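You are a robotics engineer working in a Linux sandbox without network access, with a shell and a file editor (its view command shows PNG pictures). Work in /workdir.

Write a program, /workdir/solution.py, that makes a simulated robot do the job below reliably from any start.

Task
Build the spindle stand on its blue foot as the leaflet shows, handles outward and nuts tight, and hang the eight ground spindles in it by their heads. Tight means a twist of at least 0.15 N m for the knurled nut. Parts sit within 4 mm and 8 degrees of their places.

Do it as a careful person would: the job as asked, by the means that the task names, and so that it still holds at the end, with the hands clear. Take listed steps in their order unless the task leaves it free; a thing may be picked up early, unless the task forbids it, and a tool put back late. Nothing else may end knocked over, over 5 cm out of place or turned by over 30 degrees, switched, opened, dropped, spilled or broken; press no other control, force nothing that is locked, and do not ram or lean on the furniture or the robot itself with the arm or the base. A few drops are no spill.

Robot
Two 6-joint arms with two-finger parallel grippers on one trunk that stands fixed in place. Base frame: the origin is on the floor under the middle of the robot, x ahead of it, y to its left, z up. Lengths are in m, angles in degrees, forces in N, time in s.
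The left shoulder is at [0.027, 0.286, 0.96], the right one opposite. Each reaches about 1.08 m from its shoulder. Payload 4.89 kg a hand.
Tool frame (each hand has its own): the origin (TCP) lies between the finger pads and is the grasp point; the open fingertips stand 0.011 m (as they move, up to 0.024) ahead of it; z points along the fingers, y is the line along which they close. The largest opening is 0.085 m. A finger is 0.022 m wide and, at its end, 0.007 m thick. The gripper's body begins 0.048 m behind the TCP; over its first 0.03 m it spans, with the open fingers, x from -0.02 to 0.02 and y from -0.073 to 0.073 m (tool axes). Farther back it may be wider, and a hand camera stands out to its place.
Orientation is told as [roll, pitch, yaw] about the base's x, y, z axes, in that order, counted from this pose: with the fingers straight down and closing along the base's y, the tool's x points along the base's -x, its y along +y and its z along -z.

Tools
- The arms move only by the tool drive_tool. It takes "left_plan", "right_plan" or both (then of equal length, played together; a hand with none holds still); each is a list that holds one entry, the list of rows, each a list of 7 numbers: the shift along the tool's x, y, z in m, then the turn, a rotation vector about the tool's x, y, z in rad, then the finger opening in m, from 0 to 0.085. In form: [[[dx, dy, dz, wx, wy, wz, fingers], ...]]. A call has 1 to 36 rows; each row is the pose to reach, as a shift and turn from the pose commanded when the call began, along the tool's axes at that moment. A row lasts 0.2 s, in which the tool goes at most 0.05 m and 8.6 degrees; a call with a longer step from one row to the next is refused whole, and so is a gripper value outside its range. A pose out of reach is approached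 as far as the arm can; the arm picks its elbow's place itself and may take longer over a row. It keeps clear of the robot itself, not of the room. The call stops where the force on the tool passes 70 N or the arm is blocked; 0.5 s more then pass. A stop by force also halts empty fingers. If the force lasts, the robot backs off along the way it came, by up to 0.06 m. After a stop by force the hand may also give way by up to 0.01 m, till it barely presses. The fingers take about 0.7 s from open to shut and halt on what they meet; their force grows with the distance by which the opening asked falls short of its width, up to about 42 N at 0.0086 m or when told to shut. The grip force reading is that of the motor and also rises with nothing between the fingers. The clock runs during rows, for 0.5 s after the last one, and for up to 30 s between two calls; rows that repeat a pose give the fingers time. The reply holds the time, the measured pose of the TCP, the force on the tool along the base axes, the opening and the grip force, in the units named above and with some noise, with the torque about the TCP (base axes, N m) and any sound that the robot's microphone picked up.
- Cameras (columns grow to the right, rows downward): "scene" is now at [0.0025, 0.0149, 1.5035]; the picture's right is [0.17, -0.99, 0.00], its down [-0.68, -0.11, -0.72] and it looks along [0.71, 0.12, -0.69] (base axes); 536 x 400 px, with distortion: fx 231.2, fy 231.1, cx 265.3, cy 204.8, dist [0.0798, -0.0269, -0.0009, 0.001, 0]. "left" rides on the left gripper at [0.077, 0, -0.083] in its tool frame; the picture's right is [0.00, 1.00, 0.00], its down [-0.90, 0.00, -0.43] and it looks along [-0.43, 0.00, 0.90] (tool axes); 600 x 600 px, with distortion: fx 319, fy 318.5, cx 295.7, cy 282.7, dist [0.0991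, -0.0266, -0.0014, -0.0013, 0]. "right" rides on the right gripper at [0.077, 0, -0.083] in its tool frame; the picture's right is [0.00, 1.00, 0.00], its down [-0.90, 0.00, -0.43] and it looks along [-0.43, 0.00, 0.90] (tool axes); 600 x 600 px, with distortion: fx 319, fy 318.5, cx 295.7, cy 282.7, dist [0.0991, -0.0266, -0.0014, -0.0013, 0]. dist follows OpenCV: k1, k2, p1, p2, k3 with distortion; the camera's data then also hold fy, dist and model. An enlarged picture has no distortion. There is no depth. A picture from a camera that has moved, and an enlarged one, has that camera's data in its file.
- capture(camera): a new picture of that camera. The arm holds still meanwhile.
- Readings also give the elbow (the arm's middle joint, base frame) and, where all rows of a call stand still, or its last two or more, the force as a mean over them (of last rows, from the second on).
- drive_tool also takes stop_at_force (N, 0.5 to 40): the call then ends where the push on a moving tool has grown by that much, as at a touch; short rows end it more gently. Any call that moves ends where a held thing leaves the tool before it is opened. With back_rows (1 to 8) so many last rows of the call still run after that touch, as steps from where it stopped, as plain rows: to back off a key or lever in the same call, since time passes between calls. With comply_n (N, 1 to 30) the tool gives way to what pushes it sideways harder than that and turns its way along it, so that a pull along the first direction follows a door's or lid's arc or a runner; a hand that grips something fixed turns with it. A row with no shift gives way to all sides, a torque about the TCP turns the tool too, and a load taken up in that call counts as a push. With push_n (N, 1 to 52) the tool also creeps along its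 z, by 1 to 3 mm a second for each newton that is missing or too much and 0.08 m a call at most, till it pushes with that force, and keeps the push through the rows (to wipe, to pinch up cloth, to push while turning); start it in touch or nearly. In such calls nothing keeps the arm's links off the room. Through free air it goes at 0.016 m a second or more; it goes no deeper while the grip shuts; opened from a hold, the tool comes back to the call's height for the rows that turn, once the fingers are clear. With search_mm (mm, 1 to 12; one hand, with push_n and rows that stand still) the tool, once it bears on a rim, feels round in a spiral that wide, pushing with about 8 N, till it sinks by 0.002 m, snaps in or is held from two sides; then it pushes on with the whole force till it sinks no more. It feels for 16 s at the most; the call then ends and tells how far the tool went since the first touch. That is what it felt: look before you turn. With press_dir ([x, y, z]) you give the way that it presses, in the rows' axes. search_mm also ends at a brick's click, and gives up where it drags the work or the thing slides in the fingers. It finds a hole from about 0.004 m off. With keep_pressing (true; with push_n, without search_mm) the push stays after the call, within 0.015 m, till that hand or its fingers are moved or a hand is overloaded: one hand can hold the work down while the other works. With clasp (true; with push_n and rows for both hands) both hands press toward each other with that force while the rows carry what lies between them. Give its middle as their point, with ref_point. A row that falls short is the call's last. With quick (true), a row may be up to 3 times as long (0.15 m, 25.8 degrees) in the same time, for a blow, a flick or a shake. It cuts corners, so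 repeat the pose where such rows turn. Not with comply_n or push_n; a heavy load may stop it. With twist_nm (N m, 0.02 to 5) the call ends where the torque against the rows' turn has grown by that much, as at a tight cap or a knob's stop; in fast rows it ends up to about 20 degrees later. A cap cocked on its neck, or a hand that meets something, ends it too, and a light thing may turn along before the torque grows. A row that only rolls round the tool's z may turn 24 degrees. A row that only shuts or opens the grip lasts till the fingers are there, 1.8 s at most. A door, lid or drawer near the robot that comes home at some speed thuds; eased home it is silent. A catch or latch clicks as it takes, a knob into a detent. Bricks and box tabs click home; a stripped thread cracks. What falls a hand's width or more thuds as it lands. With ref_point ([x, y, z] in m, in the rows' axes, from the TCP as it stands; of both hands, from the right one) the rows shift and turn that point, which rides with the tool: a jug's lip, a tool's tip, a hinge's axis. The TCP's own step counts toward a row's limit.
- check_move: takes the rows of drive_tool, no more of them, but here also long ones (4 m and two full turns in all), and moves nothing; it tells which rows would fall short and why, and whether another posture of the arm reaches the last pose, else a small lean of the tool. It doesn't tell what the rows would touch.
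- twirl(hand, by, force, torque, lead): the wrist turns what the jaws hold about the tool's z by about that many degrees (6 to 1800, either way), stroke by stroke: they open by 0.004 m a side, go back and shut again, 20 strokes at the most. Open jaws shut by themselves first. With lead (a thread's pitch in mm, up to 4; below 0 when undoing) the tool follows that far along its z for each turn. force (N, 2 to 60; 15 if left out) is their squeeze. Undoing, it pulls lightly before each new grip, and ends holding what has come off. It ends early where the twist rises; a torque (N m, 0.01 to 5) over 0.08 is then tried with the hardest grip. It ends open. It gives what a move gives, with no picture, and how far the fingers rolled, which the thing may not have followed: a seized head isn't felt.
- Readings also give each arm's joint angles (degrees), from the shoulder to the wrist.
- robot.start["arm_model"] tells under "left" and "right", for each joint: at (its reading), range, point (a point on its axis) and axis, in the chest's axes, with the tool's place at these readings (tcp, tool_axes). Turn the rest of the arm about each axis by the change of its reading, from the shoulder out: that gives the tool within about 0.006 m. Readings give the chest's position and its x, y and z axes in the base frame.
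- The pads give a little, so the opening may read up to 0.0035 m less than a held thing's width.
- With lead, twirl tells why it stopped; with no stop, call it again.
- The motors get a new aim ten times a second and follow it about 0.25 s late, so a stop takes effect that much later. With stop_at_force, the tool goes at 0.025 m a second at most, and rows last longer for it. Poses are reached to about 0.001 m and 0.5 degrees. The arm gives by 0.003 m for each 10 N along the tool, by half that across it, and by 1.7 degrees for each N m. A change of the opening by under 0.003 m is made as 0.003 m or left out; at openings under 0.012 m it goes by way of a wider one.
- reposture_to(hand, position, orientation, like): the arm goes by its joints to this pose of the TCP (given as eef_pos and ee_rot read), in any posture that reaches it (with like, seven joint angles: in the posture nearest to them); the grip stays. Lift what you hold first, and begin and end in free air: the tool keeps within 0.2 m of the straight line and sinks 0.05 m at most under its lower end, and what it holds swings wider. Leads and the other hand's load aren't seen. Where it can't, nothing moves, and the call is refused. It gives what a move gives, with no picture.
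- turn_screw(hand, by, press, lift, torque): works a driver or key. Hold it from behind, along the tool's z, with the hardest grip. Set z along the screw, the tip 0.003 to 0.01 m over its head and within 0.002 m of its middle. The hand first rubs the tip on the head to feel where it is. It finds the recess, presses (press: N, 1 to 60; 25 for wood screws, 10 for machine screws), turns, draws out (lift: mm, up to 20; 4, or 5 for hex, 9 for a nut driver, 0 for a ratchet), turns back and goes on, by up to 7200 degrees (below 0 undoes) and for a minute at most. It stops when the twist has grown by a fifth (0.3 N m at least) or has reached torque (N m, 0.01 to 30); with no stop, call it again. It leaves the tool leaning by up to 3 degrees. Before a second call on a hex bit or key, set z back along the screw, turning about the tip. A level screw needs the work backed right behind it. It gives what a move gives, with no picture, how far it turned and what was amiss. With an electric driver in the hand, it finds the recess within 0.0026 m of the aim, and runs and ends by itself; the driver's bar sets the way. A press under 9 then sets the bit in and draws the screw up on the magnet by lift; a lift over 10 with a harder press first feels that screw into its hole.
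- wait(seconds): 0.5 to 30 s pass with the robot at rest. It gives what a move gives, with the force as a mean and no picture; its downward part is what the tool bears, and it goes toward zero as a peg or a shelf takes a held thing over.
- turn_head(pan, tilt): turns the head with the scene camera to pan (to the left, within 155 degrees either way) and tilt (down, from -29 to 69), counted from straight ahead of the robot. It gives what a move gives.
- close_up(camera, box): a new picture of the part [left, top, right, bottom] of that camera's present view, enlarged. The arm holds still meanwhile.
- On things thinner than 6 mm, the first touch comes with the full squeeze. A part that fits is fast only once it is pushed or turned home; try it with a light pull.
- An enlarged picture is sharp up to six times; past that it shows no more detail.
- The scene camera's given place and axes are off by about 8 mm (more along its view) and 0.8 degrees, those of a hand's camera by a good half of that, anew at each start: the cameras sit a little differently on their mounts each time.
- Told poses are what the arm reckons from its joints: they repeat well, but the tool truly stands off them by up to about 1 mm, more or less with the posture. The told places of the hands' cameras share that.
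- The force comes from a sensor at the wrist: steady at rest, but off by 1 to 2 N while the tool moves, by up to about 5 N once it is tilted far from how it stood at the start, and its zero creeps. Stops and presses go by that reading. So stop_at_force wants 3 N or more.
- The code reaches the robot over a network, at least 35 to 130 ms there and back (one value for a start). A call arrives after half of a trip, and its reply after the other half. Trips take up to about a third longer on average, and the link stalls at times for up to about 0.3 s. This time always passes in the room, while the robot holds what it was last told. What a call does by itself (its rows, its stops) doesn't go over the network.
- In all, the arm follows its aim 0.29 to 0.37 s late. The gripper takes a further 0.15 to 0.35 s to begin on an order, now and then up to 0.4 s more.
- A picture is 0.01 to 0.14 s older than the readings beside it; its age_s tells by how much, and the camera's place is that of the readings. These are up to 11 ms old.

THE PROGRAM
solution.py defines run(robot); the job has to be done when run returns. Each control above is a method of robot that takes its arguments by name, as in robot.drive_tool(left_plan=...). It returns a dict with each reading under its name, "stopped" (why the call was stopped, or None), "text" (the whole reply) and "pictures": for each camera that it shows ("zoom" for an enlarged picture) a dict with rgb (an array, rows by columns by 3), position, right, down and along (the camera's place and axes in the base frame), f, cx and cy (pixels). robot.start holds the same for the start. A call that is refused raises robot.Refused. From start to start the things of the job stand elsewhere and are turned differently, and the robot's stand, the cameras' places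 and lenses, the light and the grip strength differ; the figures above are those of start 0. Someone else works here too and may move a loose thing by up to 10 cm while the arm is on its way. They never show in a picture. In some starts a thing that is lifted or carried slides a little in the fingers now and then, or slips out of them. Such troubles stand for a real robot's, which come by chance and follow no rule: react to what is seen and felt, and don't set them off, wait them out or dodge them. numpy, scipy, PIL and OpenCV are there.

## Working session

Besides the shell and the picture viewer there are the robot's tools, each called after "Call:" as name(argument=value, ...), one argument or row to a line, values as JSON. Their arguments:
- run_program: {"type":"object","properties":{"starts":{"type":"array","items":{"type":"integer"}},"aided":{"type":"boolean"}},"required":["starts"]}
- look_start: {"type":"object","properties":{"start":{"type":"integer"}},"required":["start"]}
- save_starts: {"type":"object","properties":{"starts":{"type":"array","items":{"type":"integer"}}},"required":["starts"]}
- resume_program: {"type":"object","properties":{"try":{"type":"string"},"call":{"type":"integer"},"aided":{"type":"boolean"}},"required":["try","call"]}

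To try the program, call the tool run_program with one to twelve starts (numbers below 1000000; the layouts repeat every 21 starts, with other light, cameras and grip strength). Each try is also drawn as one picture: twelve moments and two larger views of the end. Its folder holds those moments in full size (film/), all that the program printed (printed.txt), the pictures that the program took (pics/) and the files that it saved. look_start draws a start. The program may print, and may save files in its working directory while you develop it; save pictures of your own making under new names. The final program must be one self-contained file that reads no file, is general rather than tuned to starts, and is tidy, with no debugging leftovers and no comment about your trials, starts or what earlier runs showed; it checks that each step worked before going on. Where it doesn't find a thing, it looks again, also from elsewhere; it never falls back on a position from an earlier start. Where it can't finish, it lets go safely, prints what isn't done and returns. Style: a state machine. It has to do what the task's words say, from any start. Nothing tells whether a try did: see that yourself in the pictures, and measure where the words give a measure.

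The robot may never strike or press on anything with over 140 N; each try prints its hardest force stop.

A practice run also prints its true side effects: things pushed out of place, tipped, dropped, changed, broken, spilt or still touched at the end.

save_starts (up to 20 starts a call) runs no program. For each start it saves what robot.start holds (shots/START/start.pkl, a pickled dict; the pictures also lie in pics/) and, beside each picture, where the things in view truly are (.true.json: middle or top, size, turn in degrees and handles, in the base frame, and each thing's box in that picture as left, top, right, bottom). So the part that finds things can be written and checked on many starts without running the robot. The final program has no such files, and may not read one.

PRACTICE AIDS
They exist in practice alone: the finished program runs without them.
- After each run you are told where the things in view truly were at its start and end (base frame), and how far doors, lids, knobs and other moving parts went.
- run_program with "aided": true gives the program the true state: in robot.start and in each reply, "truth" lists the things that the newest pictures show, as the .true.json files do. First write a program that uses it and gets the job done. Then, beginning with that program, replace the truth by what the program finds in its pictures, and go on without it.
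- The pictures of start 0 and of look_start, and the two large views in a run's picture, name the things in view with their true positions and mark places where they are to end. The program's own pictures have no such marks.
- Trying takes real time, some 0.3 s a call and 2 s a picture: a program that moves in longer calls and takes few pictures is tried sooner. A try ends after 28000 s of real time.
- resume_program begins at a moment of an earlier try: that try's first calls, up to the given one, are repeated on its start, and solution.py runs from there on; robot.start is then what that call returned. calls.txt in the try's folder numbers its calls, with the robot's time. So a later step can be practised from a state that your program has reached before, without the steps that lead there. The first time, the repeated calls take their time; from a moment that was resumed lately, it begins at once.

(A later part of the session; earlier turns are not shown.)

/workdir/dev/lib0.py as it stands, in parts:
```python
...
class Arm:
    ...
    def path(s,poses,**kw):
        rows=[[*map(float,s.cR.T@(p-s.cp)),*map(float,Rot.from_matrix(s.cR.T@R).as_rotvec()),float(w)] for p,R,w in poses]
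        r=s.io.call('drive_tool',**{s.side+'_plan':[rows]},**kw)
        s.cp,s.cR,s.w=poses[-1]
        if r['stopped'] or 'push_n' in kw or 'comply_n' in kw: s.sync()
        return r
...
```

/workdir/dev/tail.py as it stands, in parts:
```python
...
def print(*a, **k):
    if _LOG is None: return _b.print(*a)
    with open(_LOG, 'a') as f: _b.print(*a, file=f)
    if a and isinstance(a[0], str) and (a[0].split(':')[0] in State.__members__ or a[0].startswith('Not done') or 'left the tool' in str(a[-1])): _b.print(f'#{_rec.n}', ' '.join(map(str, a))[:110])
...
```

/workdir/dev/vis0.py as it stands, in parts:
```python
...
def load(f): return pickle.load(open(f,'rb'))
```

View /workdir/pics/m.png

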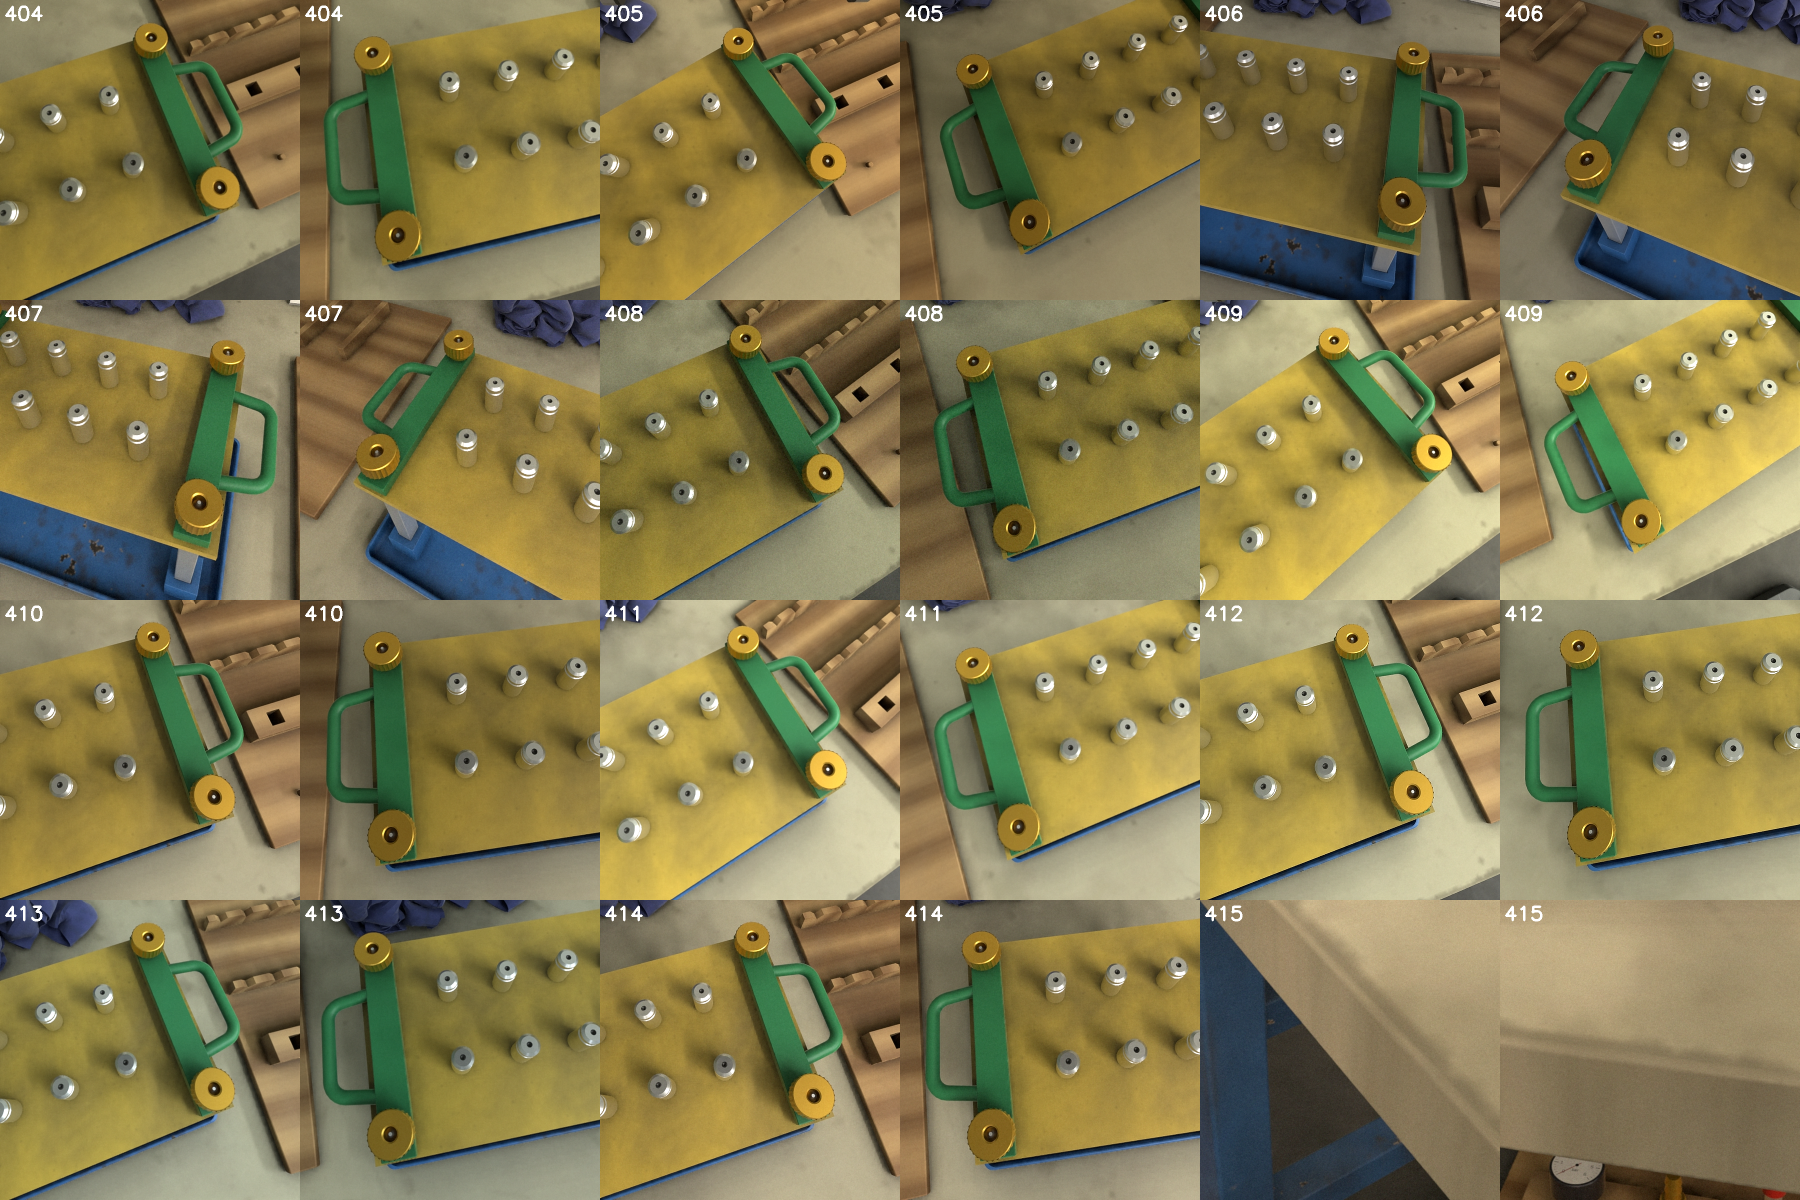

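```bash
cd /workdir && grep -n -i -E "left the tool|thud|stopped" runs/054_start415/calls.txt | head -30; sed -n 1,5p runs/054_start415/calls.txt | cut -c1-250; ls runs/054_start415/pics | wc -l
```

```text
1 0.1 s check_move
2 2.2 s drive_tool
3 2.3 s check_move
4 4.4 s drive_tool
5 4.5 s capture
608
```

View /workdir/runs/054_start415/film.png

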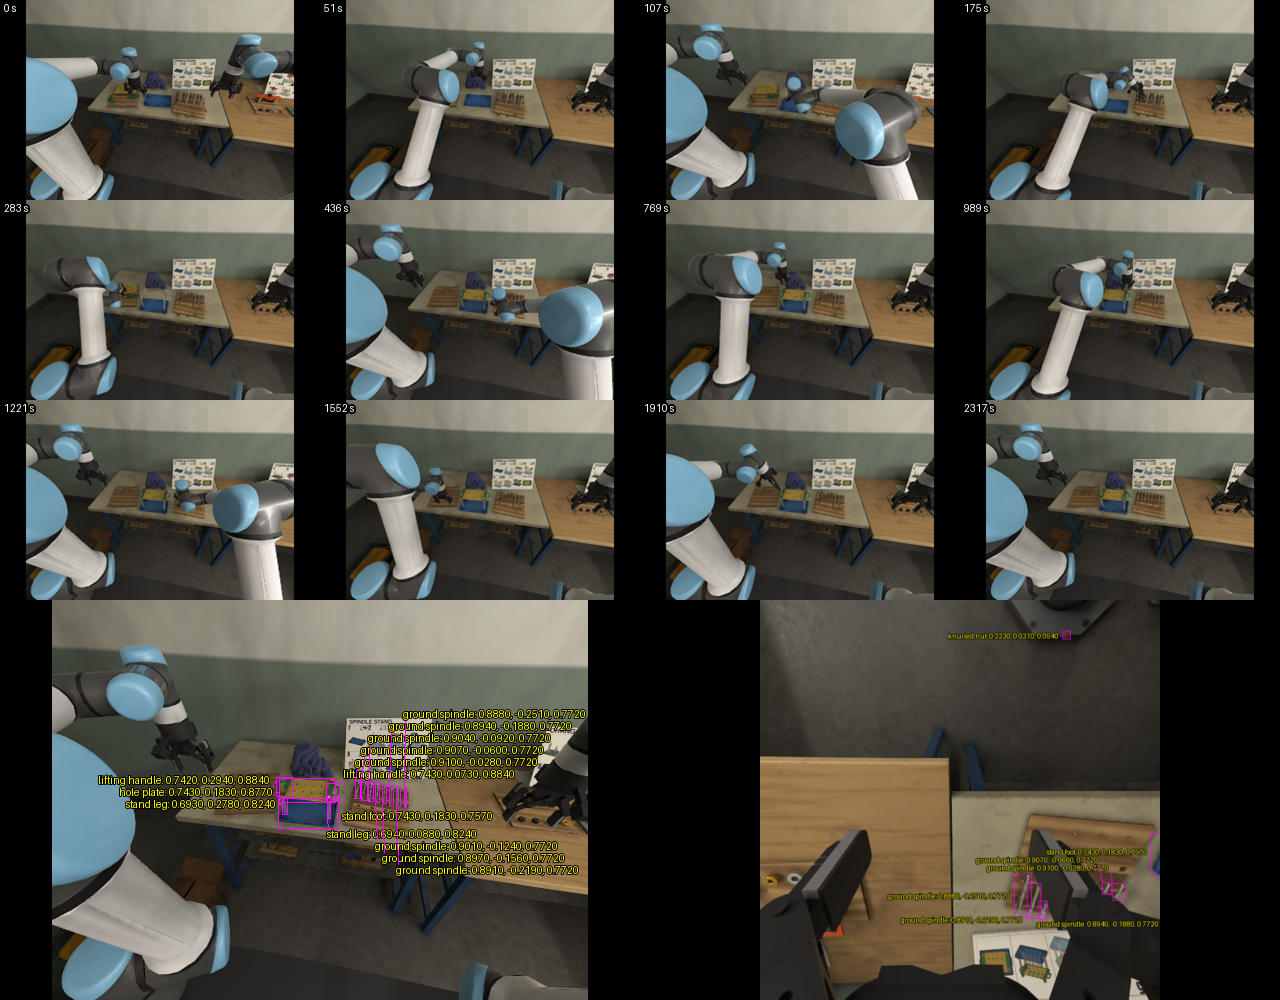

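```bash
cd /workdir && python3 - <<'E'
import json,glob,os
import numpy as np
calls=[l.split() for l in open('runs/054_start415/calls.txt')]
tw=[c for c in calls if c[3]=='twirl']
print([(c[0],c[1]) for c in tw])
fs=sorted(glob.glob('runs/054_start415/pics/*.json'))
print(len(fs), fs[:3])
print(open(fs[100]).read()[:800])
E
cat src/55_hands.py
```

```text
[('383', '664.5'), ('384', '728.3'), ('385', '764.6'), ('452', '925.4'), ('453', '989.0'), ('454', '1024.0'), ('625', '1370.2'), ('626', '1434.1'), ('627', '1470.0')]
304 ['runs/054_start415/pics/000_left.json', 'runs/054_start415/pics/000_right.json', 'runs/054_start415/pics/000_scene.json']
{"position": [0.5644, 0.4165, 0.9225], "right": [0.0102, 0.9999, 0.005], "down": [0.9029, -0.0114, 0.4298], "along": [0.4298, 0.0001, -0.903], "f": 1920.6, "cx": 280.0, "cy": 803.0, "age_s": 0.03}


# ---------------------------------------------------------------- taking hold


def sight(view, shape, pose, kept, name, reach=0.005):
    """Measure a part again just before it is taken; it may have shifted, but not along `kept`."""
    start = Pose(pose.p, rotation(swing(Z, kept)))
    inner = start.inverse() @ pose
    moved, share = follow([view], lambda eye: shape(inner.inverse()(eye)).placed(inner), start, reach, 0,
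                          leeway(0.002, 0.002))
    note(name, "close", (moved.p - pose.p) * 1e3, share)
    if share < 0.5:
        raise Setback(f"the {name} is no longer where it was")
    return moved @ inner


def take(arm, grasp, approach, width, slack=0.002):
    """Close in along the fingers, feeling for obstacles, and grip a thing of a known width."""
    opening, ahead = arm.opening, grasp.R[:, 2]
    arm.settle(grasp.shifted(-approach * ahead), along=ahead)
    for _ in range(3):
        stopped = arm.shift(grasp.p - arm.pose.p, stop_at_force=6)
        if not stopped or norm(grasp.p - arm.pose.p) < slack:
            if abs(arm.grip(0) - width) < 0.003:
                arm.last_grasp = arm.pose
                return
            note("width", arm.width)
            arm.grip(opening)
            break
        note("met", (grasp.p - arm.pose.p) * 1e3, arm.force)
        arm.shift(-0.004 * ahead)
    arm.shift(-approach * ahead)
    arm.failed_grasps.append(grasp)
    raise Setback("the fingers could not take hold")


def lift(arm, rise, name):
    """Raise the part that has just been taken, and check that it came along."""
    width = arm.width
    arm.shift(rise, step=0.01)
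    check_hold(arm, width, name)


def set_down(bench, arm, place, over=0.035):
    """Bring the hand to a pose, or as near it from above as what it holds allows, and let go."""
    bench.go(arm, place.shifted(over * Z))
    arm.shift(-(over + 0.004) * Z, step=0.003, stop_at_force=5)
    note("set down", (arm.pose.p - place.p) * 1e3, arm.force)
    arm.grip(arm.width + 0.012)
    arm.shift(0.035 * unit(Z - arm.pose.R[:, 2]), step=0.01)


def among_nuts(bench, arm):
    return bench.all_things(arm) + [(nut, (0.011, 0.011, 0.011)) for nut in bench.loose_nuts]


def cramp(gap):
    return (np.maximum(0.004 - gap, 0) / 0.003) ** 2


def holds(arm, width):
    return arm.opening == 0 and abs(arm.width - width) < 0.003


def check_hold(arm, width, name):
    if not holds(arm, width):
        raise Setback(f"the {name} has left the hand")
```

```bash
cd /workdir && cat src/50_bench.py
```

```text
# ---------------------------------------------------------------- the workplace

TRAVEL, LOW_TRAVEL, LOADED_SHIFT = 0.25, 0.055, 0.026
FROM_THE_FRONT = ((0, 0, 1.0), (25, 30, 1.15), (25, -30, 1.15))
FROM_LOW_DOWN = ((55, 0, 1.0),)
FROM_ALL_ROUND = ((20, 80, 1.0), (-20, 0, 1.0), (20, 0, 1.0), (20, -80, 1.0))
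TABLE_TINTS = (0.02, -0.2)
PARKED = {"left": Pose([0.52, 0.48, 1.1], tool_axes()), "right": Pose([0.48, -0.42, 1.08], tool_axes())}


def distances(points, boxes):
    """How far each point is from the nearest of some boxes, each a pose and half sizes."""
    least = np.full(np.shape(points)[:-1], np.inf)
    for box, half in boxes:
        outside = np.maximum(np.abs(box.inverse()(points)) - half, 0)
        least = np.minimum(least, np.sqrt((outside * outside).sum(-1)))
    return least


def room(poses, width, boxes):
    """For each pose of a hand, its least distance from the boxes."""
    centres, radii = hand_balls(width)
    return (distances(np.array([pose(centres) for pose in poses]), boxes) - radii).min(1)


class Bench:
    """What is known of the workplace, and ways to look at it and to move about in it."""

    def __init__(self, robot):
        self.link = Link(robot)
        self.left, self.right = Arm(self.link, "left"), Arm(self.link, "right")
        self.stand = self.rack = self.rails = None
        self.standing_legs, self.loose_nuts, self.false_nuts = [], [], []
        self.racked_spindles = list(range(len(SPINDLE_SLOTS)))
        self.legs_in, self.handles_on, self.nuts_on, self.nuts_tight, self.spindles_in = [], [], [], [], []
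        self.plate_on = False

    @property
    def top(self):
        return self.left.top

    # -- room

    def tall_things(self):
        leg = (0.007, 0.007, LEG_LENGTH / 2)
        boxes = [(pose @ Pose(Z * LEG_LENGTH / 2), leg) for pose in self.standing_legs]
        if self.rack is not None:
            boxes.append((self.rack @ Pose([0.29, 0.0, 0.1]), (0.05, 0.18, 0.12)))
        if self.stand is not None:
            parts = [(corner - 0.015 * Z, (0.012, 0.012, 0.015)) for corner in CORNERS]
            parts += [(CORNERS[k] + 0.05 * Z, leg) for k in self.legs_in]
            # The room under the plate and the handles counts as taken: a hand could not rise from there.
            parts += [(0.068 * Z, (0.108, 0.064, 0.038))] * self.plate_on
            parts += [([x * end, 0, 0.073], half) for end in self.handles_on
                      for x, half in ((0.095, (0.009, 0.062, 0.043)), (0.12, (0.013, 0.034, 0.043)))]
            parts += [(CORNERS[k] + 0.124 * Z, (0.011, 0.011, 0.008)) for k in self.nuts_on]
            parts += [(HOLES[k] + 0.064 * Z, (0.006, 0.006, SPINDLE_LENGTH / 2)) for k in self.spindles_in]
            boxes += [(self.stand @ Pose(middle), half) for middle, half in parts]
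        return boxes

    def all_things(self, arm):
        """The tall things and the low ones, at the heights at which this arm sees them."""
        def relief(pose, base, blocks):
            frame = Pose(at_height(pose.p, arm.top + base), pose.R)
            return [(frame @ Pose([x, y, 0]), (a, b, height)) for x, y, a, b, height in blocks]

        front = 0.42 if self.rack is None else self.rack.p[0] - 0.2
        boxes = self.tall_things() + [(Pose([front + 0.5, 0, arm.top - 0.1]), (0.5, 2.0, 0.1))]
        if self.stand is not None:
            boxes += relief(self.stand, 0, FOOT_RELIEF)
        if self.rails is not None:
            boxes += relief(self.rails, 0, RAILS_RELIEF)
        if self.rack is not None:
            boxes += relief(self.rack, 0, [(*RACK_BOARD[0], BOARD_HEIGHT)]) + relief(self.rack, BOARD_HEIGHT, RACK_RELIEF)
            rack = Pose(at_height(self.rack.p, arm.top + BOARD_HEIGHT), self.rack.R)
            boxes += [(rack @ SPINDLE_SLOTS[k] @ Pose(Z * SPINDLE_LENGTH / 2), (0.005, 0.005, SPINDLE_LENGTH / 2))
                      for k in self.racked_spindles]
            neighbour = Pose([front + 0.36, rack.p[1] - 0.68, arm.top - 0.1])
            boxes.append((neighbour, (0.5, 0.5, 0.1)))
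        return boxes

    def other(self, arm):
        return self.right if arm is self.left else self.left

    def arms_for(self, place):
        """Both arms, first the one that works at a place: the right one at the rack, the left one at the stand."""
        return (self.left, self.right) if self.rack.inverse()(place)[1] > 0.22 else (self.right, self.left)

    def allows(self, arm, *poses):
        """Whether the arm reaches these poses with its links clear of everything."""
        for pose in poses:
            q = arm.posture(pose)
            if q is None or distances(arm.links(q), self.all_things(arm)).min() < LINK_RADIUS + 0.01:
                return False
        return True

    def gaps(self, arm, postures):
        """For each posture, how far the arm and its load are from all things and from the other arm."""
        centres, radii = arm.balls(postures)
        (others,), their_radii = self.other(arm).balls([self.other(arm).joints])
        apart = [(cdist(own, others) - their_radii).min(1) for own in centres]
        over_plate = [(self.stand @ Pose(0.117 * Z), (0.108, 0.064, 0.018))] if self.plate_on else []
        return (np.minimum(distances(centres, self.all_things(arm) + over_plate), apart) - radii).min(1)

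    def climb(self, arm, q, height):
        """Postures from q up to a height, drawing back where the reach or the room needs it."""
        way, gap = [q], self.gaps(arm, [q])[0]
        while len(way) < 30:
            pose = arm.forward(way[-1])[0]
            if pose.p[2] >= height:
                break
            back, out = unit(level(arm.base - pose.p)), -pose.R[:, 2]
            compass = [about(Z, angle) @ back for angle in (0, 45, -45, 90, -90, 135, -135, 180)]
            for direction in (Z, Z + 0.5 * back, Z + out, out, *(rise * Z + aside for rise in (1, 0.3) for aside in compass)):
                q = arm.solve(pose.shifted(0.02 * unit(direction)), way[-1])
                if q is not None and arm.strain(q) <= arm.strain(way[-1]):
                    wider = self.gaps(arm, [q])[0]
                    if wider >= min(gap, 0.02) - 0.002:
                        way, gap = way + [q], wider
                        break
            else:
                break
        return way

    def route(self, arm, start, end):
        """Three runs of postures from one posture to another: up, across by the joints, and down."""
        for height in self.top + TRAVEL + np.arange(0, 0.21, 0.05):
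            up, down = self.climb(arm, start, height), self.climb(arm, end, height)[::-1]
            count = int(np.degrees(np.abs(down[0] - up[-1]) * [2, 2, 2, 1, 1, 0.7]).max()) + 2
            across = np.linspace(up[-1], down[0], count)
            gaps = self.gaps(arm, [*across[::3], across[-1]])
            if gaps.min() >= max(min(0.03, gaps[0] - 0.003, gaps[-1] - 0.003), 0.012):
                return up, across, down
        raise Setback(f"there is no free way for the {arm.side} arm")

    def low_route(self, arm, start, end):
        """Three runs of postures for a load: up, straight across no higher than is needed, and down; or None."""
        first, last = arm.forward(start)[0], arm.forward(end)[0]
        count = int(max(norm(level(last.p - first.p)) / 0.012, np.degrees(np.abs(end - start)).max() / 2.5)) + 2
        run, guides = 0.012 * np.arange(count), np.linspace(start, end, count)
        line = [Pose(level(p), arm.forward(q)[0].R) for p, q in zip(np.linspace(first.p, last.p, count), guides)]
        at_start, at_end = np.minimum(self.gaps(arm, [start, end]) - 0.002, 0.02)
        needs = np.minimum(np.minimum(at_start + 0.25 * run, 0.018 + 0.25 * run[::-1]), 0.025)

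        def posture(k, z, need):
            q = arm.solve(line[k].shifted(z * Z), guides[k])
            easy = q is not None and arm.strain(q) <= max(arm.strain(start), 0.03)
            return q if easy and self.gaps(arm, [q])[0] >= need else None

        outline = np.vstack([hand_balls(arm.width)[0], arm.load])
        heights = np.max([first.p[2] - run, last.p[2] - run[::-1],
                          [self.top + LOW_TRAVEL - pose(outline)[:, 2].min() for pose in line]], axis=0)
        for k in [*range(count), *reversed(range(count)), *range(count)]:
            z = next((z for z in heights[k] + np.arange(0, 0.25, 0.008) if posture(k, z, needs[k]) is not None), None)
            if z is None:
                return None
            heights = np.maximum(heights, z - np.abs(run - run[k]))
        runs = [[posture(0, z, at_start) for z in np.arange(first.p[2], heights[0] + 0.004, 0.008)],
                [posture(k, z, need) for k, (z, need) in enumerate(zip(heights, needs))],
                [posture(-1, z, at_end) for z in np.arange(last.p[2], heights[-1] + 0.004, 0.008)[::-1]]]
        return None if any(q is None for run in runs for q in run) else runs

    def go(self, arm, goal, opening=None):
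        """Travel to a pose through free air; slowly and low over the bench with a part in the hand."""
        if opening is not None:
            arm.opening = opening
        loaded = arm.opening == 0
        step = LOADED_SHIFT if loaded else ROW_SHIFT
        if norm(level(goal.p - arm.pose.p)) < 0.03 and turn_between(goal, arm.pose) < 10:
            return arm.move(goal, step)
        start, end = arm.solve(arm.pose, arm.joints), arm.posture(goal)
        start = arm.joints if start is None else start
        if end is None:
            raise Setback(f"the {arm.side} arm cannot reach its goal")
        rows = []
        for run in (loaded and self.low_route(arm, start, end)) or self.route(arm, start, end):
            if len(run) > 1:
                rows += rows[-1:] + thinned([arm.forward(q)[0] for q in run], step)
        arm.fly(rows[:-1] + [goal])

    def park(self, arm):
        if norm(arm.pose.p - PARKED[arm.side].p) > 0.02:
            self.go(arm, PARKED[arm.side])

    def call_up(self, arm):
        """Make way for one arm by parking the other."""
        self.park(self.other(arm))
        return arm

    def clear(self, arm, keep_hold=False):
        """Let go, unless told to keep hold, and rise straight up out of the work."""
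        if arm.opening == 0 and not keep_hold:
            arm.grip(min(arm.width + 0.012, FULL_OPEN))
        if arm.pose.R[2, 2] > -0.6 and not keep_hold:
            arm.shift(-0.04 * arm.pose.R[:, 2], stop_at_force=15)
        way = self.climb(arm, arm.joints, self.top + TRAVEL)
        if len(way) > 1:
            told = arm.forward(way[0])[0].inverse() @ arm.pose
            arm.play([arm.forward(q)[0] @ told for q in way[1:]], stop_at_force=20)

    def stand_aside(self, arm):
        """Take a part in the left hand up and out of the other hand's view of the stand."""
        here = arm.pose
        self.go(arm, Pose([min(here.p[0], 0.64), self.stand.p[1] + 0.28, self.top + TRAVEL + 0.06], here.R))

    def put_down(self, arm):
        """Lower what the hand still holds onto the bench beside the stand, and let go."""
        if arm.opening == 0 and arm.width > 0.003:
            self.clear(arm, keep_hold=True)
            spot = self.stand.p + [0.02, 0.27, 0] if arm is self.left else self.rack([0, -0.22, 0])
            self.go(arm, Pose(at_height(spot, self.top + TRAVEL), arm.pose.R))
            arm.shift(-TRAVEL * Z, stop_at_force=6)
            arm.grip(arm.width + 0.015)

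    def vantage(self, arm, target, distance, lean=0, turn=0, roll=0):
        """A free pose within reach from which the arm's camera sees the target, or None."""
        for farther, more in product((1.0, 1.2, 1.45), range(0, 61, 10)):
            axes = tool_axes(arm.bearing(target) + turn, min(lean + more, 60), roll)
            pose = viewpoint(target, distance * farther, axes)
            if room([pose], FULL_OPEN, self.all_things(arm))[0] > 0.025 and self.allows(arm, pose):
                return pose
        return None

    def visit(self, arm, target, distance, opening=FULL_OPEN, **how):
        """Take the arm's camera to where it sees a place."""
        pose = self.vantage(arm, target, distance, **how)
        if pose is None:
            raise Setback(f"the {arm.side} camera cannot get a view of the place")
        self.go(arm, pose, 0 if arm.opening == 0 else opening)

    def view(self, arm, target, distance, **how):
        self.visit(arm, target, distance, **how)
        return arm.look()

    def views(self, arm, target, distance, sides=FROM_THE_FRONT):
        """Pictures of a place from one side after another, for as long as they are asked for."""
        for lean, turn, farther in sides:
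            if self.vantage(arm, target, distance * farther, lean, turn) is not None:
                yield self.view(arm, target, distance * farther, lean=lean, turn=turn)

    # -- the stand

    def foot_in(self, view, near, half):
        """The foot's pose as one picture shows it, or None."""
        centre = at_height(near, self.top + 0.012)
        pose, score = find_flat([view], is_blue, FOOT_BOXES, centre, half, 0.004, np.arange(-180, 0, 3), 0.02)
        if score < 0.4:
            return None
        yaw = pose.yaw if self.stand is None else self.stand.yaw + wrap(pose.yaw - self.stand.yaw, 180)
        pose = Pose(at_height(pose.p, self.top + FOOT_HEIGHT), about(Z, yaw))
        pose = scan([view], foot_outline(self.legs_in), pose, 0.012, 3, 0.0 if self.legs_in else 0.018)
        pose, share = follow([view], foot_with(self.legs_in), pose, 0, 0, leeway(0.004, 0.004, 0.006, 1, 1, 2))
        note("foot", pose.p, pose.yaw, score, share)
        return pose if share > 0.45 else None

    def balance(self, arm, view, foot):
        """Take a camera's colour cast from the bare table round the foot."""
        plan = Plan(at_height(foot.p, self.top), 0.2, 0.004)
        colours, seen = plan.colours(view)
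        beyond = (np.abs(foot.inverse()(plan.points))[..., :2] - [0.125, 0.08]).max(-1)
        red, blue, _ = tints(colours[seen & (beyond > 0.012) & (beyond < 0.035)])
        if len(red) > 100:
            cast = np.clip([np.median(red), np.median(blue)] - np.array(TABLE_TINTS), -0.3, 0.3)
            change = np.exp([-cast[0], 0, -cast[1]], dtype=np.float32)
            arm.gains, view.image = arm.gains * change, view.image * change

    def find_foot(self):
        """Look for the foot all over the bench."""
        for place in ([0.76, 0.17], [0.72, 0.4], [0.72, -0.05]):
            target = np.array([*place, self.top])
            for view in self.views(self.left, target, 0.42):
                foot = self.foot_in(view, target, 0.45)
                if foot is not None:
                    self.stand = Pose(at_height(foot.p, self.top + FOOT_HEIGHT), about(Z, foot.yaw))
                    self.balance(self.left, view, foot)
                    return
        raise Setback("the foot was not found")

    def calibrate(self, arm):
        """Find how the arm's camera truly sits on it, from views of the foot; returns the foot's pose."""
        arm.mount, views, poses = np.zeros(6), [], []
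        for lean, turn, roll in ((0, 0, 90), (0, 0, 0), (0, 0, -90), (35, -25, -30), (45, 0, 0), (35, 25, 30)):
            if self.vantage(arm, self.stand.p, 0.25, lean, turn, roll) is None:
                continue
            view = self.view(arm, self.stand.p, 0.25, lean=lean, turn=turn, roll=roll)
            foot = self.foot_in(view, self.stand.p, 0.3)
            if foot is not None:
                views.append(view)
                poses.append(foot)
        if len(views) < 4:
            raise Setback("too few pictures showed the foot")
        mount, foot, misfit = calibrate(views, poses, foot_with([]))
        note("calibrated", arm.side, len(views), mount[:3] * 1e3, np.degrees(mount[3:]), foot.p, foot.yaw, misfit)
        if misfit > 0.0009:
            raise Setback("the foot did not stay in one place")
        self.balance(arm, views[1], foot)
        arm.mount, arm.top = mount, foot.p[2] - FOOT_HEIGHT
        return Pose(foot.p, about(Z, foot.yaw))

    def follow_plate(self, view, reach=0.006):
        """Measure the stand again by the plate that lies on it."""
        guess, shape = self.stand @ Pose(PLATE_TOP * Z), plate_with(self.handles_on, self.spindles_in)
        plate, share = follow([view], shape, guess, reach, 1, leeway(0.002, 0.002, yaw=0.4))
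        note("stand by plate", (plate.p - guess.p) * 1e3, plate.yaw - guess.yaw, share)
        if share < 0.4:
            raise Setback("the stand is no longer where it was")
        self.stand = plate @ Pose(-PLATE_TOP * Z)

    # -- the rack

    def find_rack(self):
        """Look for the board that holds the legs and the spindles; a finer measurement stays if it agrees."""
        target = at_height(self.stand.p - [0.02, 0.3, 0] if self.rack is None else self.rack.p, self.top + BOARD_HEIGHT)
        for view in self.views(self.right, target, 0.4):
            if self.rack is None:
                self.balance(self.right, view, self.stand)
            rack, score = find_flat([view], is_wood, RACK_BOARD, target, 0.36, 0.004, np.arange(-30, 31, 2), 0.02)
            note("rack", rack.p, rack.yaw, score)
            if score > 0.45:
                if self.rack is None or norm(rack.p - self.rack.p) > 0.012 or turn_between(rack, self.rack) > 4:
                    self.rack = rack
                return
        raise Setback("the rack was not found")

    def follow_rack(self, view):
        """Measure the rack again with the right camera; returns whether the picture bore it out."""
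        guess = Pose(at_height(self.rack.p, self.right.top + BOARD_HEIGHT), self.rack.R)
        rack, share = follow([view], block_shape, guess, 0.012, 2, leeway(0.002, 0.002, yaw=1))
        note("rack by block", (rack.p - guess.p) * 1e3, rack.yaw - guess.yaw, share)
        if share > 0.5:
            self.rack = rack
        return share > 0.5
```

```bash
cd /workdir && python3 - <<'E'
import json,glob,os
import numpy as np
calls=[l.split() for l in open('runs/054_start415/calls.txt')]
fs=sorted(glob.glob('runs/054_start415/pics/*.json'))[3:]
pic=[c for c in calls if c[3] in('capture','close_up')]
print(len(pic),len(fs))
for c,f in zip(pic,fs):
    if 450<=int(c[0])<=760:
        d=json.load(open(f)); print(c[0],c[1],c[3],os.path.basename(f),d['position'],np.round(d['along'],2),round(d['f']))
E
```

```text
301 301
457 1026.7 capture 131_left.json [0.6336, 0.2804, 0.8761] [ 0.92  0.   -0.4 ] 319
458 1026.8 close_up 135_left.json [0.7945, 0.0497, 0.8741] [-0.09 -0.91 -0.42] 319
470 1047.8 capture 143_left.json [0.7918, 0.0209, 0.906] [-0.09 -0.91 -0.42] 319
473 1050.3 capture 146_left.json [0.6747, 0.0925, 0.932] [ 0.91  0.   -0.41] 319
476 1053.2 capture 148_left.json [0.6739, 0.089, 0.8875] [ 0.91  0.01 -0.41] 319
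481 1059.4 capture 155_left.json [0.6355, 0.0889, 0.8776] [ 0.91  0.01 -0.41] 319
484 1061.9 capture 159_left.json [0.788, -0.0096, 0.8732] [-0.09 -0.91 -0.41] 319
487 1065.0 capture 164_left.json [0.7859, -0.0385, 0.9059] [-0.09 -0.91 -0.41] 319
492 1072.1 close_up 168_left.json [0.5737, 0.2807, 0.9333] [ 0.91  0.01 -0.42] 319
495 1077.1 close_up 170_left.json [0.5725, 0.2785, 0.8878] [ 0.91  0.01 -0.41] 319
498 1082.3 close_up 176_left.json [0.5337, 0.279, 0.8772] [ 0.91  0.01 -0.41] 319
501 1091.9 close_up 180_left.json [0.6229, -0.2019, 0.8731] [ 0.91 -0.09 -0.41] 319
516 1126.8 capture 185_left.json [0.6524, -0.2035, 0.9059] [ 0.9  -0.09 -0.42] 319
521 1133.7 capture 188_left.json [0.5736, 0.0886, 0.9331] [ 0.91  0.01 -0.42] 319
523 1135.7 close_up 191_left.json [0.5742, 0.0876, 0.8865] [ 0.91  0.01 -0.41] 319
525 1137.8 close_up 202_left.json [0.5358, 0.0888, 0.8769] [ 0.91  0.   -0.41] 319
530 1144.7 capture 205_left.json [0.7762, 0.5074, 1.1632] [ 0.43  0.05 -0.9 ] 319
533 1147.6 capture 208_left.json [0.7052, 0.6017, 1.0543] [ 0.71 -0.31 -0.64] 319
536 1150.6 capture 211_left.json [0.7289, 0.3942, 1.0551] [ 0.62  0.46 -0.64] 319
541 1156.7 capture 212_left.json [0.7289, 0.3943, 1.0552] [ 0.62  0.46 -0.64] 319
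544 1159.2 capture 216_left.json [0.7423, 0.5649, 0.8769] [ 0.7  -0.3  -0.64] 319
547 1162.3 capture 224_right.json [0.6061, 0.1017, 1.1333] [ 0.61  0.37 -0.7 ] 319
552 1169.9 close_up 228_right.json [0.7051, 0.0301, 1.1327] [ 0.17  0.69 -0.7 ] 319
555 1174.6 close_up 231_right.json [0.705, 0.0302, 1.1328] [ 0.17  0.69 -0.7 ] 319
558 1179.8 close_up 236_right.json [0.705, 0.0302, 1.1328] [ 0.17  0.69 -0.7 ] 319
561 1189.2 close_up 242_right.json [0.705, 0.0302, 1.1328] [ 0.17  0.69 -0.7 ] 319
574 1211.0 close_up 246_right.json [0.7049, 0.0302, 1.1328] [ 0.17  0.69 -0.7 ] 319
577 1216.0 close_up 252_left.json [0.6601, 0.5046, 1.1117] [ 0.42  0.06 -0.9 ] 319
580 1221.2 close_up 255_left.json [0.612, 0.6751, 0.9735] [ 0.7  -0.33 -0.63] 319
583 1231.3 close_up 258_left.json [0.7043, 0.5908, 1.0225] [ 0.42  0.11 -0.9 ] 319
598 1262.7 close_up 261_left.json [0.8183, 0.6564, 0.8855] [-0.33 -0.28 -0.9 ] 319
601 1267.7 close_up 270_left.json [0.6652, 0.0908, 1.0165] [ 0.43  0.   -0.9 ] 319
604 1272.8 close_up 276_left.json [0.6667, 0.089, 1.0381] [ 0.44  0.   -0.9 ] 319
609 1283.2 close_up 279_left.json [0.6597, 0.5044, 1.1095] [ 0.43  0.06 -0.9 ] 319
618 1297.5 capture 282_left.json [0.702, 0.5224, 0.9748] [ 0.59 -0.5  -0.64] 319
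619 1297.6 close_up 285_left.json [0.7695, 0.4182, 1.0225] [ 0.43 -0.01 -0.9 ] 319
631 1474.5 capture 289_left.json [0.8605, 0.3473, 0.8851] [-0.19  0.39 -0.9 ] 319
632 1474.7 close_up 295_left.json [0.6633, 0.2779, 1.0154] [ 0.43  0.01 -0.9 ] 319
646 1499.0 capture 303_left.json [0.6684, 0.2784, 1.0378] [ 0.41  0.   -0.91] 319
649 1502.0 capture 308_right.json [0.6557, -0.15, 1.0719] [ 0.39  0.18 -0.9 ] 319
652 1504.9 capture 311_zoom.json [0.6366, -0.1525, 0.8827] [ 0.18  0.8  -0.57] 1921
657 1511.1 capture 314_zoom.json [0.6323, -0.0599, 0.9233] [ 0.36  0.23 -0.9 ] 1921
660 1513.6 capture 317_zoom.json [0.5511, -0.0164, 0.8827] [ 0.8  -0.18 -0.56] 1921
663 1516.7 capture 323_zoom.json [0.5843, -0.0281, 0.8795] [ 0.43 -0.06 -0.9 ] 1919
668 1524.3 capture 337_right.json [0.7018, -0.1598, 1.14] [ 0.4   0.16 -0.9 ] 319
671 1528.7 capture 342_left.json [0.6779, 0.2074, 1.1546] [ 0.4  -0.14 -0.9 ] 319
674 1531.1 capture 344_zoom.json [0.6997, 0.1431, 1.0936] [ 0.4  -0.17 -0.9 ] 595
677 1535.4 capture 346_zoom.json [0.6961, 0.2568, 1.0944] [ 0.42 -0.1  -0.9 ] 629
682 1543.0 capture 352_right.json [0.6566, -0.1506, 1.0707] [ 0.39  0.17 -0.9 ] 319
685 1546.9 close_up 355_right.json [0.5857, -0.3082, 1.0512] [ 0.45  0.63 -0.64] 319
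688 1551.9 close_up 358_right.json [0.4916, -0.1009, 1.0516] [ 0.77 -0.07 -0.63] 319
691 1556.8 close_up 363_left.json [0.6457, 0.2091, 1.0956] [ 0.4  -0.15 -0.9 ] 319
696 1567.3 close_up 366_left.json [0.4867, 0.1448, 1.0753] [ 0.76  0.14 -0.63] 319
699 1571.5 close_up 369_left.json [0.5645, 0.3587, 1.0759] [ 0.5  -0.59 -0.64] 319
702 1576.3 close_up 375_zoom.json [0.6264, -0.2262, 0.8833] [ 0.26  0.78 -0.56] 1921
706 1587.7 capture 378_zoom.json [0.6322, -0.1342, 0.9234] [ 0.38  0.19 -0.9 ] 1921
711 1594.5 capture 381_zoom.json [0.5554, -0.0833, 0.8827] [ 0.78 -0.26 -0.56] 1921
713 1596.6 close_up 384_zoom.json [0.5281, -0.1022, 0.8269] [ 0.82 -0.09 -0.57] 1919
715 1598.6 close_up 399_zoom.json [0.7072, -0.1736, 0.8886] [ 0.25  0.78 -0.57] 1921
720 1605.5 capture 402_zoom.json [0.71, -0.0818, 0.928] [ 0.38  0.2  -0.9 ] 1921
723 1608.5 capture 405_zoom.json [0.6322, -0.031, 0.8875] [ 0.79 -0.25 -0.57] 1921
726 1611.4 capture 411_zoom.json [0.664, -0.0576, 0.8906] [ 0.43 -0.04 -0.9 ] 1919
731 1617.6 capture 421_left.json [0.7153, 0.2952, 1.0297] [ 0.42 -0.08 -0.9 ] 319
734 1620.1 capture 422_zoom.json [0.7153, 0.2952, 1.0297] [ 0.42 -0.08 -0.9 ] 1919
737 1623.2 capture 437_left.json [0.715, 0.2953, 1.0405] [ 0.43 -0.08 -0.9 ] 319
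742 1630.6 capture 438_zoom.json [0.7151, 0.2953, 1.0405] [ 0.43 -0.08 -0.9 ] 1916
745 1635.0 capture 449_right.json [0.6593, -0.1512, 1.0708] [ 0.39  0.17 -0.9 ] 319
748 1637.8 capture 452_right.json [0.5875, -0.3095, 1.0522] [ 0.45  0.63 -0.64] 319
751 1642.1 capture 455_right.json [0.4953, -0.0995, 1.0517] [ 0.77 -0.08 -0.64] 319
756 1649.7 capture 460_left.json [0.6459, 0.2075, 1.0941] [ 0.41 -0.14 -0.9 ] 319
759 1653.7 close_up 463_left.json [0.4869, 0.1452, 1.077] [ 0.76  0.13 -0.64] 319
```

```bash
cd /workdir && python3 - <<'E'
import json,glob,os
import numpy as np
calls={int(l.split()[0]):l.split() for l in open('runs/054_start415/calls.txt')}
fs=sorted(glob.glob('runs/054_start415/pics/*.json'),key=lambda f:int(os.path.basename(f).split('_')[0]))
for f in fs:
    n=int(os.path.basename(f).split('_')[0])
    if 455<=n<=720:
        d=json.load(open(f)); print(os.path.basename(f),calls.get(n,[0,0,0,0])[1:4:2],d['position'],np.round(d['along'],2),round(d['f']))
print([ (n,c[1],c[3]) for n,c in calls.items() if 655<=n<=685])
E
```

```text
455_right.json ['1025.3', 'drive_tool'] [0.4953, -0.0995, 1.0517] [ 0.77 -0.08 -0.64] 319
460_left.json ['1029.4', 'drive_tool'] [0.6459, 0.2075, 1.0941] [ 0.41 -0.14 -0.9 ] 319
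463_left.json ['1037.4', 'drive_tool'] [0.4869, 0.1452, 1.077] [ 0.76  0.13 -0.64] 319
466_left.json ['1040.0', 'check_move'] [0.5645, 0.3588, 1.0759] [ 0.5  -0.59 -0.64] 319
472_zoom.json ['1050.2', 'drive_tool'] [0.6281, -0.2798, 0.8833] [ 0.33  0.76 -0.57] 1921
475_zoom.json ['1053.2', 'drive_tool'] [0.6408, -0.1883, 0.9231] [ 0.4   0.16 -0.9 ] 1921
478_zoom.json ['1056.3', 'drive_tool'] [0.5689, -0.1306, 0.8833] [ 0.76 -0.33 -0.57] 1921
483_zoom.json ['1061.8', 'drive_tool'] [0.6178, -0.1196, 0.8896] [ 0.31 -0.29 -0.91] 1919
494_left.json ['1077.0', 'drive_tool'] [0.7217, 0.1225, 1.029] [ 0.39 -0.18 -0.9 ] 319
495_zoom.json ['1077.1', 'close_up'] [0.7217, 0.1225, 1.0291] [ 0.39 -0.18 -0.9 ] 1919
509_left.json ['1106.9', 'check_move'] [0.721, 0.1224, 1.0403] [ 0.39 -0.18 -0.9 ] 319
510_zoom.json ['1109.6', 'drive_tool'] [0.721, 0.1224, 1.0403] [ 0.39 -0.18 -0.9 ] 1916
523_right.json ['1135.7', 'close_up'] [0.6588, -0.1515, 1.0714] [ 0.4   0.18 -0.9 ] 319
526_right.json ['1138.1', 'check_move'] [0.5883, -0.3097, 1.0526] [ 0.45  0.62 -0.64] 319
529_right.json ['1144.6', 'drive_tool'] [0.4936, -0.0997, 1.0512] [ 0.77 -0.08 -0.64] 319
534_left.json ['1147.8', 'check_move'] [0.647, 0.2089, 1.0952] [ 0.4  -0.15 -0.9 ] 319
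537_left.json ['1150.7', 'check_move'] [0.4857, 0.1463, 1.0753] [ 0.76  0.14 -0.63] 319
540_left.json ['1156.7', 'drive_tool'] [0.5644, 0.3597, 1.0764] [ 0.49 -0.59 -0.64] 319
545_zoom.json ['1159.3', 'check_move'] [0.6935, -0.3731, 0.8822] [ 0.46  0.68 -0.57] 1921
548_zoom.json ['1162.5', 'check_move'] [0.7235, -0.286, 0.9229] [ 0.42  0.09 -0.9 ] 1921
551_zoom.json ['1169.8', 'drive_tool'] [0.6617, -0.2146, 0.8831] [ 0.68 -0.45 -0.57] 1921
554_zoom.json ['1174.6', 'drive_tool'] [0.7652, -0.4132, 0.8273] [-0.04  0.82 -0.57] 1918
570_right.json ['1202.9', 'drive_tool'] [0.7044, -0.1599, 1.1399] [ 0.4   0.16 -0.9 ] 319
575_left.json ['1211.2', 'check_move'] [0.6759, 0.2079, 1.1558] [ 0.41 -0.14 -0.9 ] 319
577_zoom.json ['1216.0', 'close_up'] [0.6997, 0.1438, 1.0937] [ 0.39 -0.17 -0.9 ] 597
579_zoom.json ['1221.2', 'drive_tool'] [0.6957, 0.2573, 1.0938] [ 0.42 -0.11 -0.9 ] 627
584_right.json ['1232.5', 'drive_tool'] [0.6593, -0.153, 1.0716] [ 0.39  0.18 -0.9 ] 319
587_right.json ['1237.8', 'drive_tool'] [0.5878, -0.3081, 1.0518] [ 0.45  0.62 -0.64] 319
590_right.json ['1244.4', 'check_move'] [0.4927, -0.1009, 1.0516] [ 0.77 -0.08 -0.63] 319
595_left.json ['1255.4', 'drive_tool'] [0.646, 0.2091, 1.0955] [ 0.41 -0.15 -0.9 ] 319
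599_left.json ['1262.9', 'check_move'] [0.4862, 0.1452, 1.0769] [ 0.76  0.14 -0.64] 319
602_left.json ['1268.2', 'check_move'] [0.5637, 0.3594, 1.0756] [ 0.5  -0.59 -0.64] 319
607_zoom.json ['1277.8', 'check_move'] [0.7076, -0.1931, 0.8826] [ 0.27  0.78 -0.57] 1921
610_zoom.json ['1284.4', 'drive_tool'] [0.7132, -0.1015, 0.923] [ 0.38  0.19 -0.9 ] 1921
613_zoom.json ['1289.5', 'drive_tool'] [0.6374, -0.0476, 0.8826] [ 0.78 -0.27 -0.56] 1921
616_zoom.json ['1294.9', 'check_move'] [0.8047, -0.1337, 0.8898] [-0.35  0.25 -0.9 ] 1919
629_zoom.json ['1471.4', 'check_move'] [0.7071, -0.1735, 0.8855] [ 0.24  0.79 -0.57] 1921
632_zoom.json ['1474.7', 'close_up'] [0.7104, -0.0816, 0.9257] [ 0.38  0.2  -0.9 ] 1921
636_zoom.json ['1479.4', 'drive_tool'] [0.6336, -0.0311, 0.8853] [ 0.79 -0.25 -0.57] 1921
639_zoom.json ['1489.7', 'drive_tool'] [0.7489, 0.0105, 0.8901] [-0.05 -0.42 -0.9 ] 1919
654_zoom.json ['1508.0', 'drive_tool'] [0.677, -0.1717, 0.8883] [ 0.23  0.79 -0.57] 1921
657_zoom.json ['1511.1', 'capture'] [0.6536, -0.0935, 0.9197] [ 0.51  0.28 -0.81] 1921
660_zoom.json ['1513.6', 'capture'] [0.5996, -0.0306, 0.8884] [ 0.79 -0.23 -0.57] 1921
665_zoom.json ['1519.8', 'drive_tool'] [0.6916, 0.0163, 0.8901] [ 0.06 -0.42 -0.9 ] 1919
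675_left.json ['1531.2', 'check_move'] [0.6155, 0.2962, 1.0311] [ 0.42 -0.09 -0.9 ] 319
676_zoom.json ['1535.3', 'drive_tool'] [0.6155, 0.2962, 1.0311] [ 0.42 -0.09 -0.9 ] 1919
690_left.json ['1556.8', 'drive_tool'] [0.6139, 0.2965, 1.0405] [ 0.42 -0.09 -0.9 ] 319
691_zoom.json ['1556.8', 'close_up'] [0.6139, 0.2965, 1.0406] [ 0.42 -0.09 -0.9 ] 1918
705_right.json ['1587.7', 'drive_tool'] [0.6591, -0.1516, 1.0711] [ 0.39  0.18 -0.9 ] 319
708_right.json ['1591.2', 'drive_tool'] [0.588, -0.3086, 1.0519] [ 0.45  0.63 -0.64] 319
711_right.json ['1594.5', 'capture'] [0.4936, -0.1006, 1.0513] [ 0.77 -0.08 -0.63] 319
716_left.json ['1598.9', 'check_move'] [0.6479, 0.2089, 1.0964] [ 0.4  -0.14 -0.9 ] 319
719_left.json ['1605.5', 'drive_tool'] [0.4861, 0.1467, 1.0756] [ 0.76  0.13 -0.64] 319
[(655, '1508.1', 'check_move'), (656, '1511.0', 'drive_tool'), (657, '1511.1', 'capture'), (658, '1511.2', 'check_move'), (659, '1513.5', 'drive_tool'), (660, '1513.6', 'capture'), (661, '1513.8', 'check_move'), (662, '1516.7', 'drive_tool'), (663, '1516.7', 'capture'), (664, '1516.9', 'check_move'), (665, '1519.8', 'drive_tool'), (666, '1519.9', 'check_move'), (667, '1524.3', 'drive_tool'), (668, '1524.3', 'capture'), (669, '1524.5', 'check_move'), (670, '1528.7', 'drive_tool'), (671, '1528.7', 'capture'), (672, '1528.9', 'check_move'), (673, '1531.0', 'drive_tool'), (674, '1531.1', 'capture'), (675, '1531.2', 'check_move'), (676, '1535.3', 'drive_tool'), (677, '1535.4', 'capture'), (678, '1535.6', 'check_move'), (679, '1539.5', 'drive_tool'), (680, '1539.6', 'check_move'), (681, '1542.9', 'drive_tool'), (682, '1543.0', 'capture'), (683, '1543.2', 'check_move'), (684, '1546.9', 'drive_tool'), (685, '1546.9', 'close_up')]
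```

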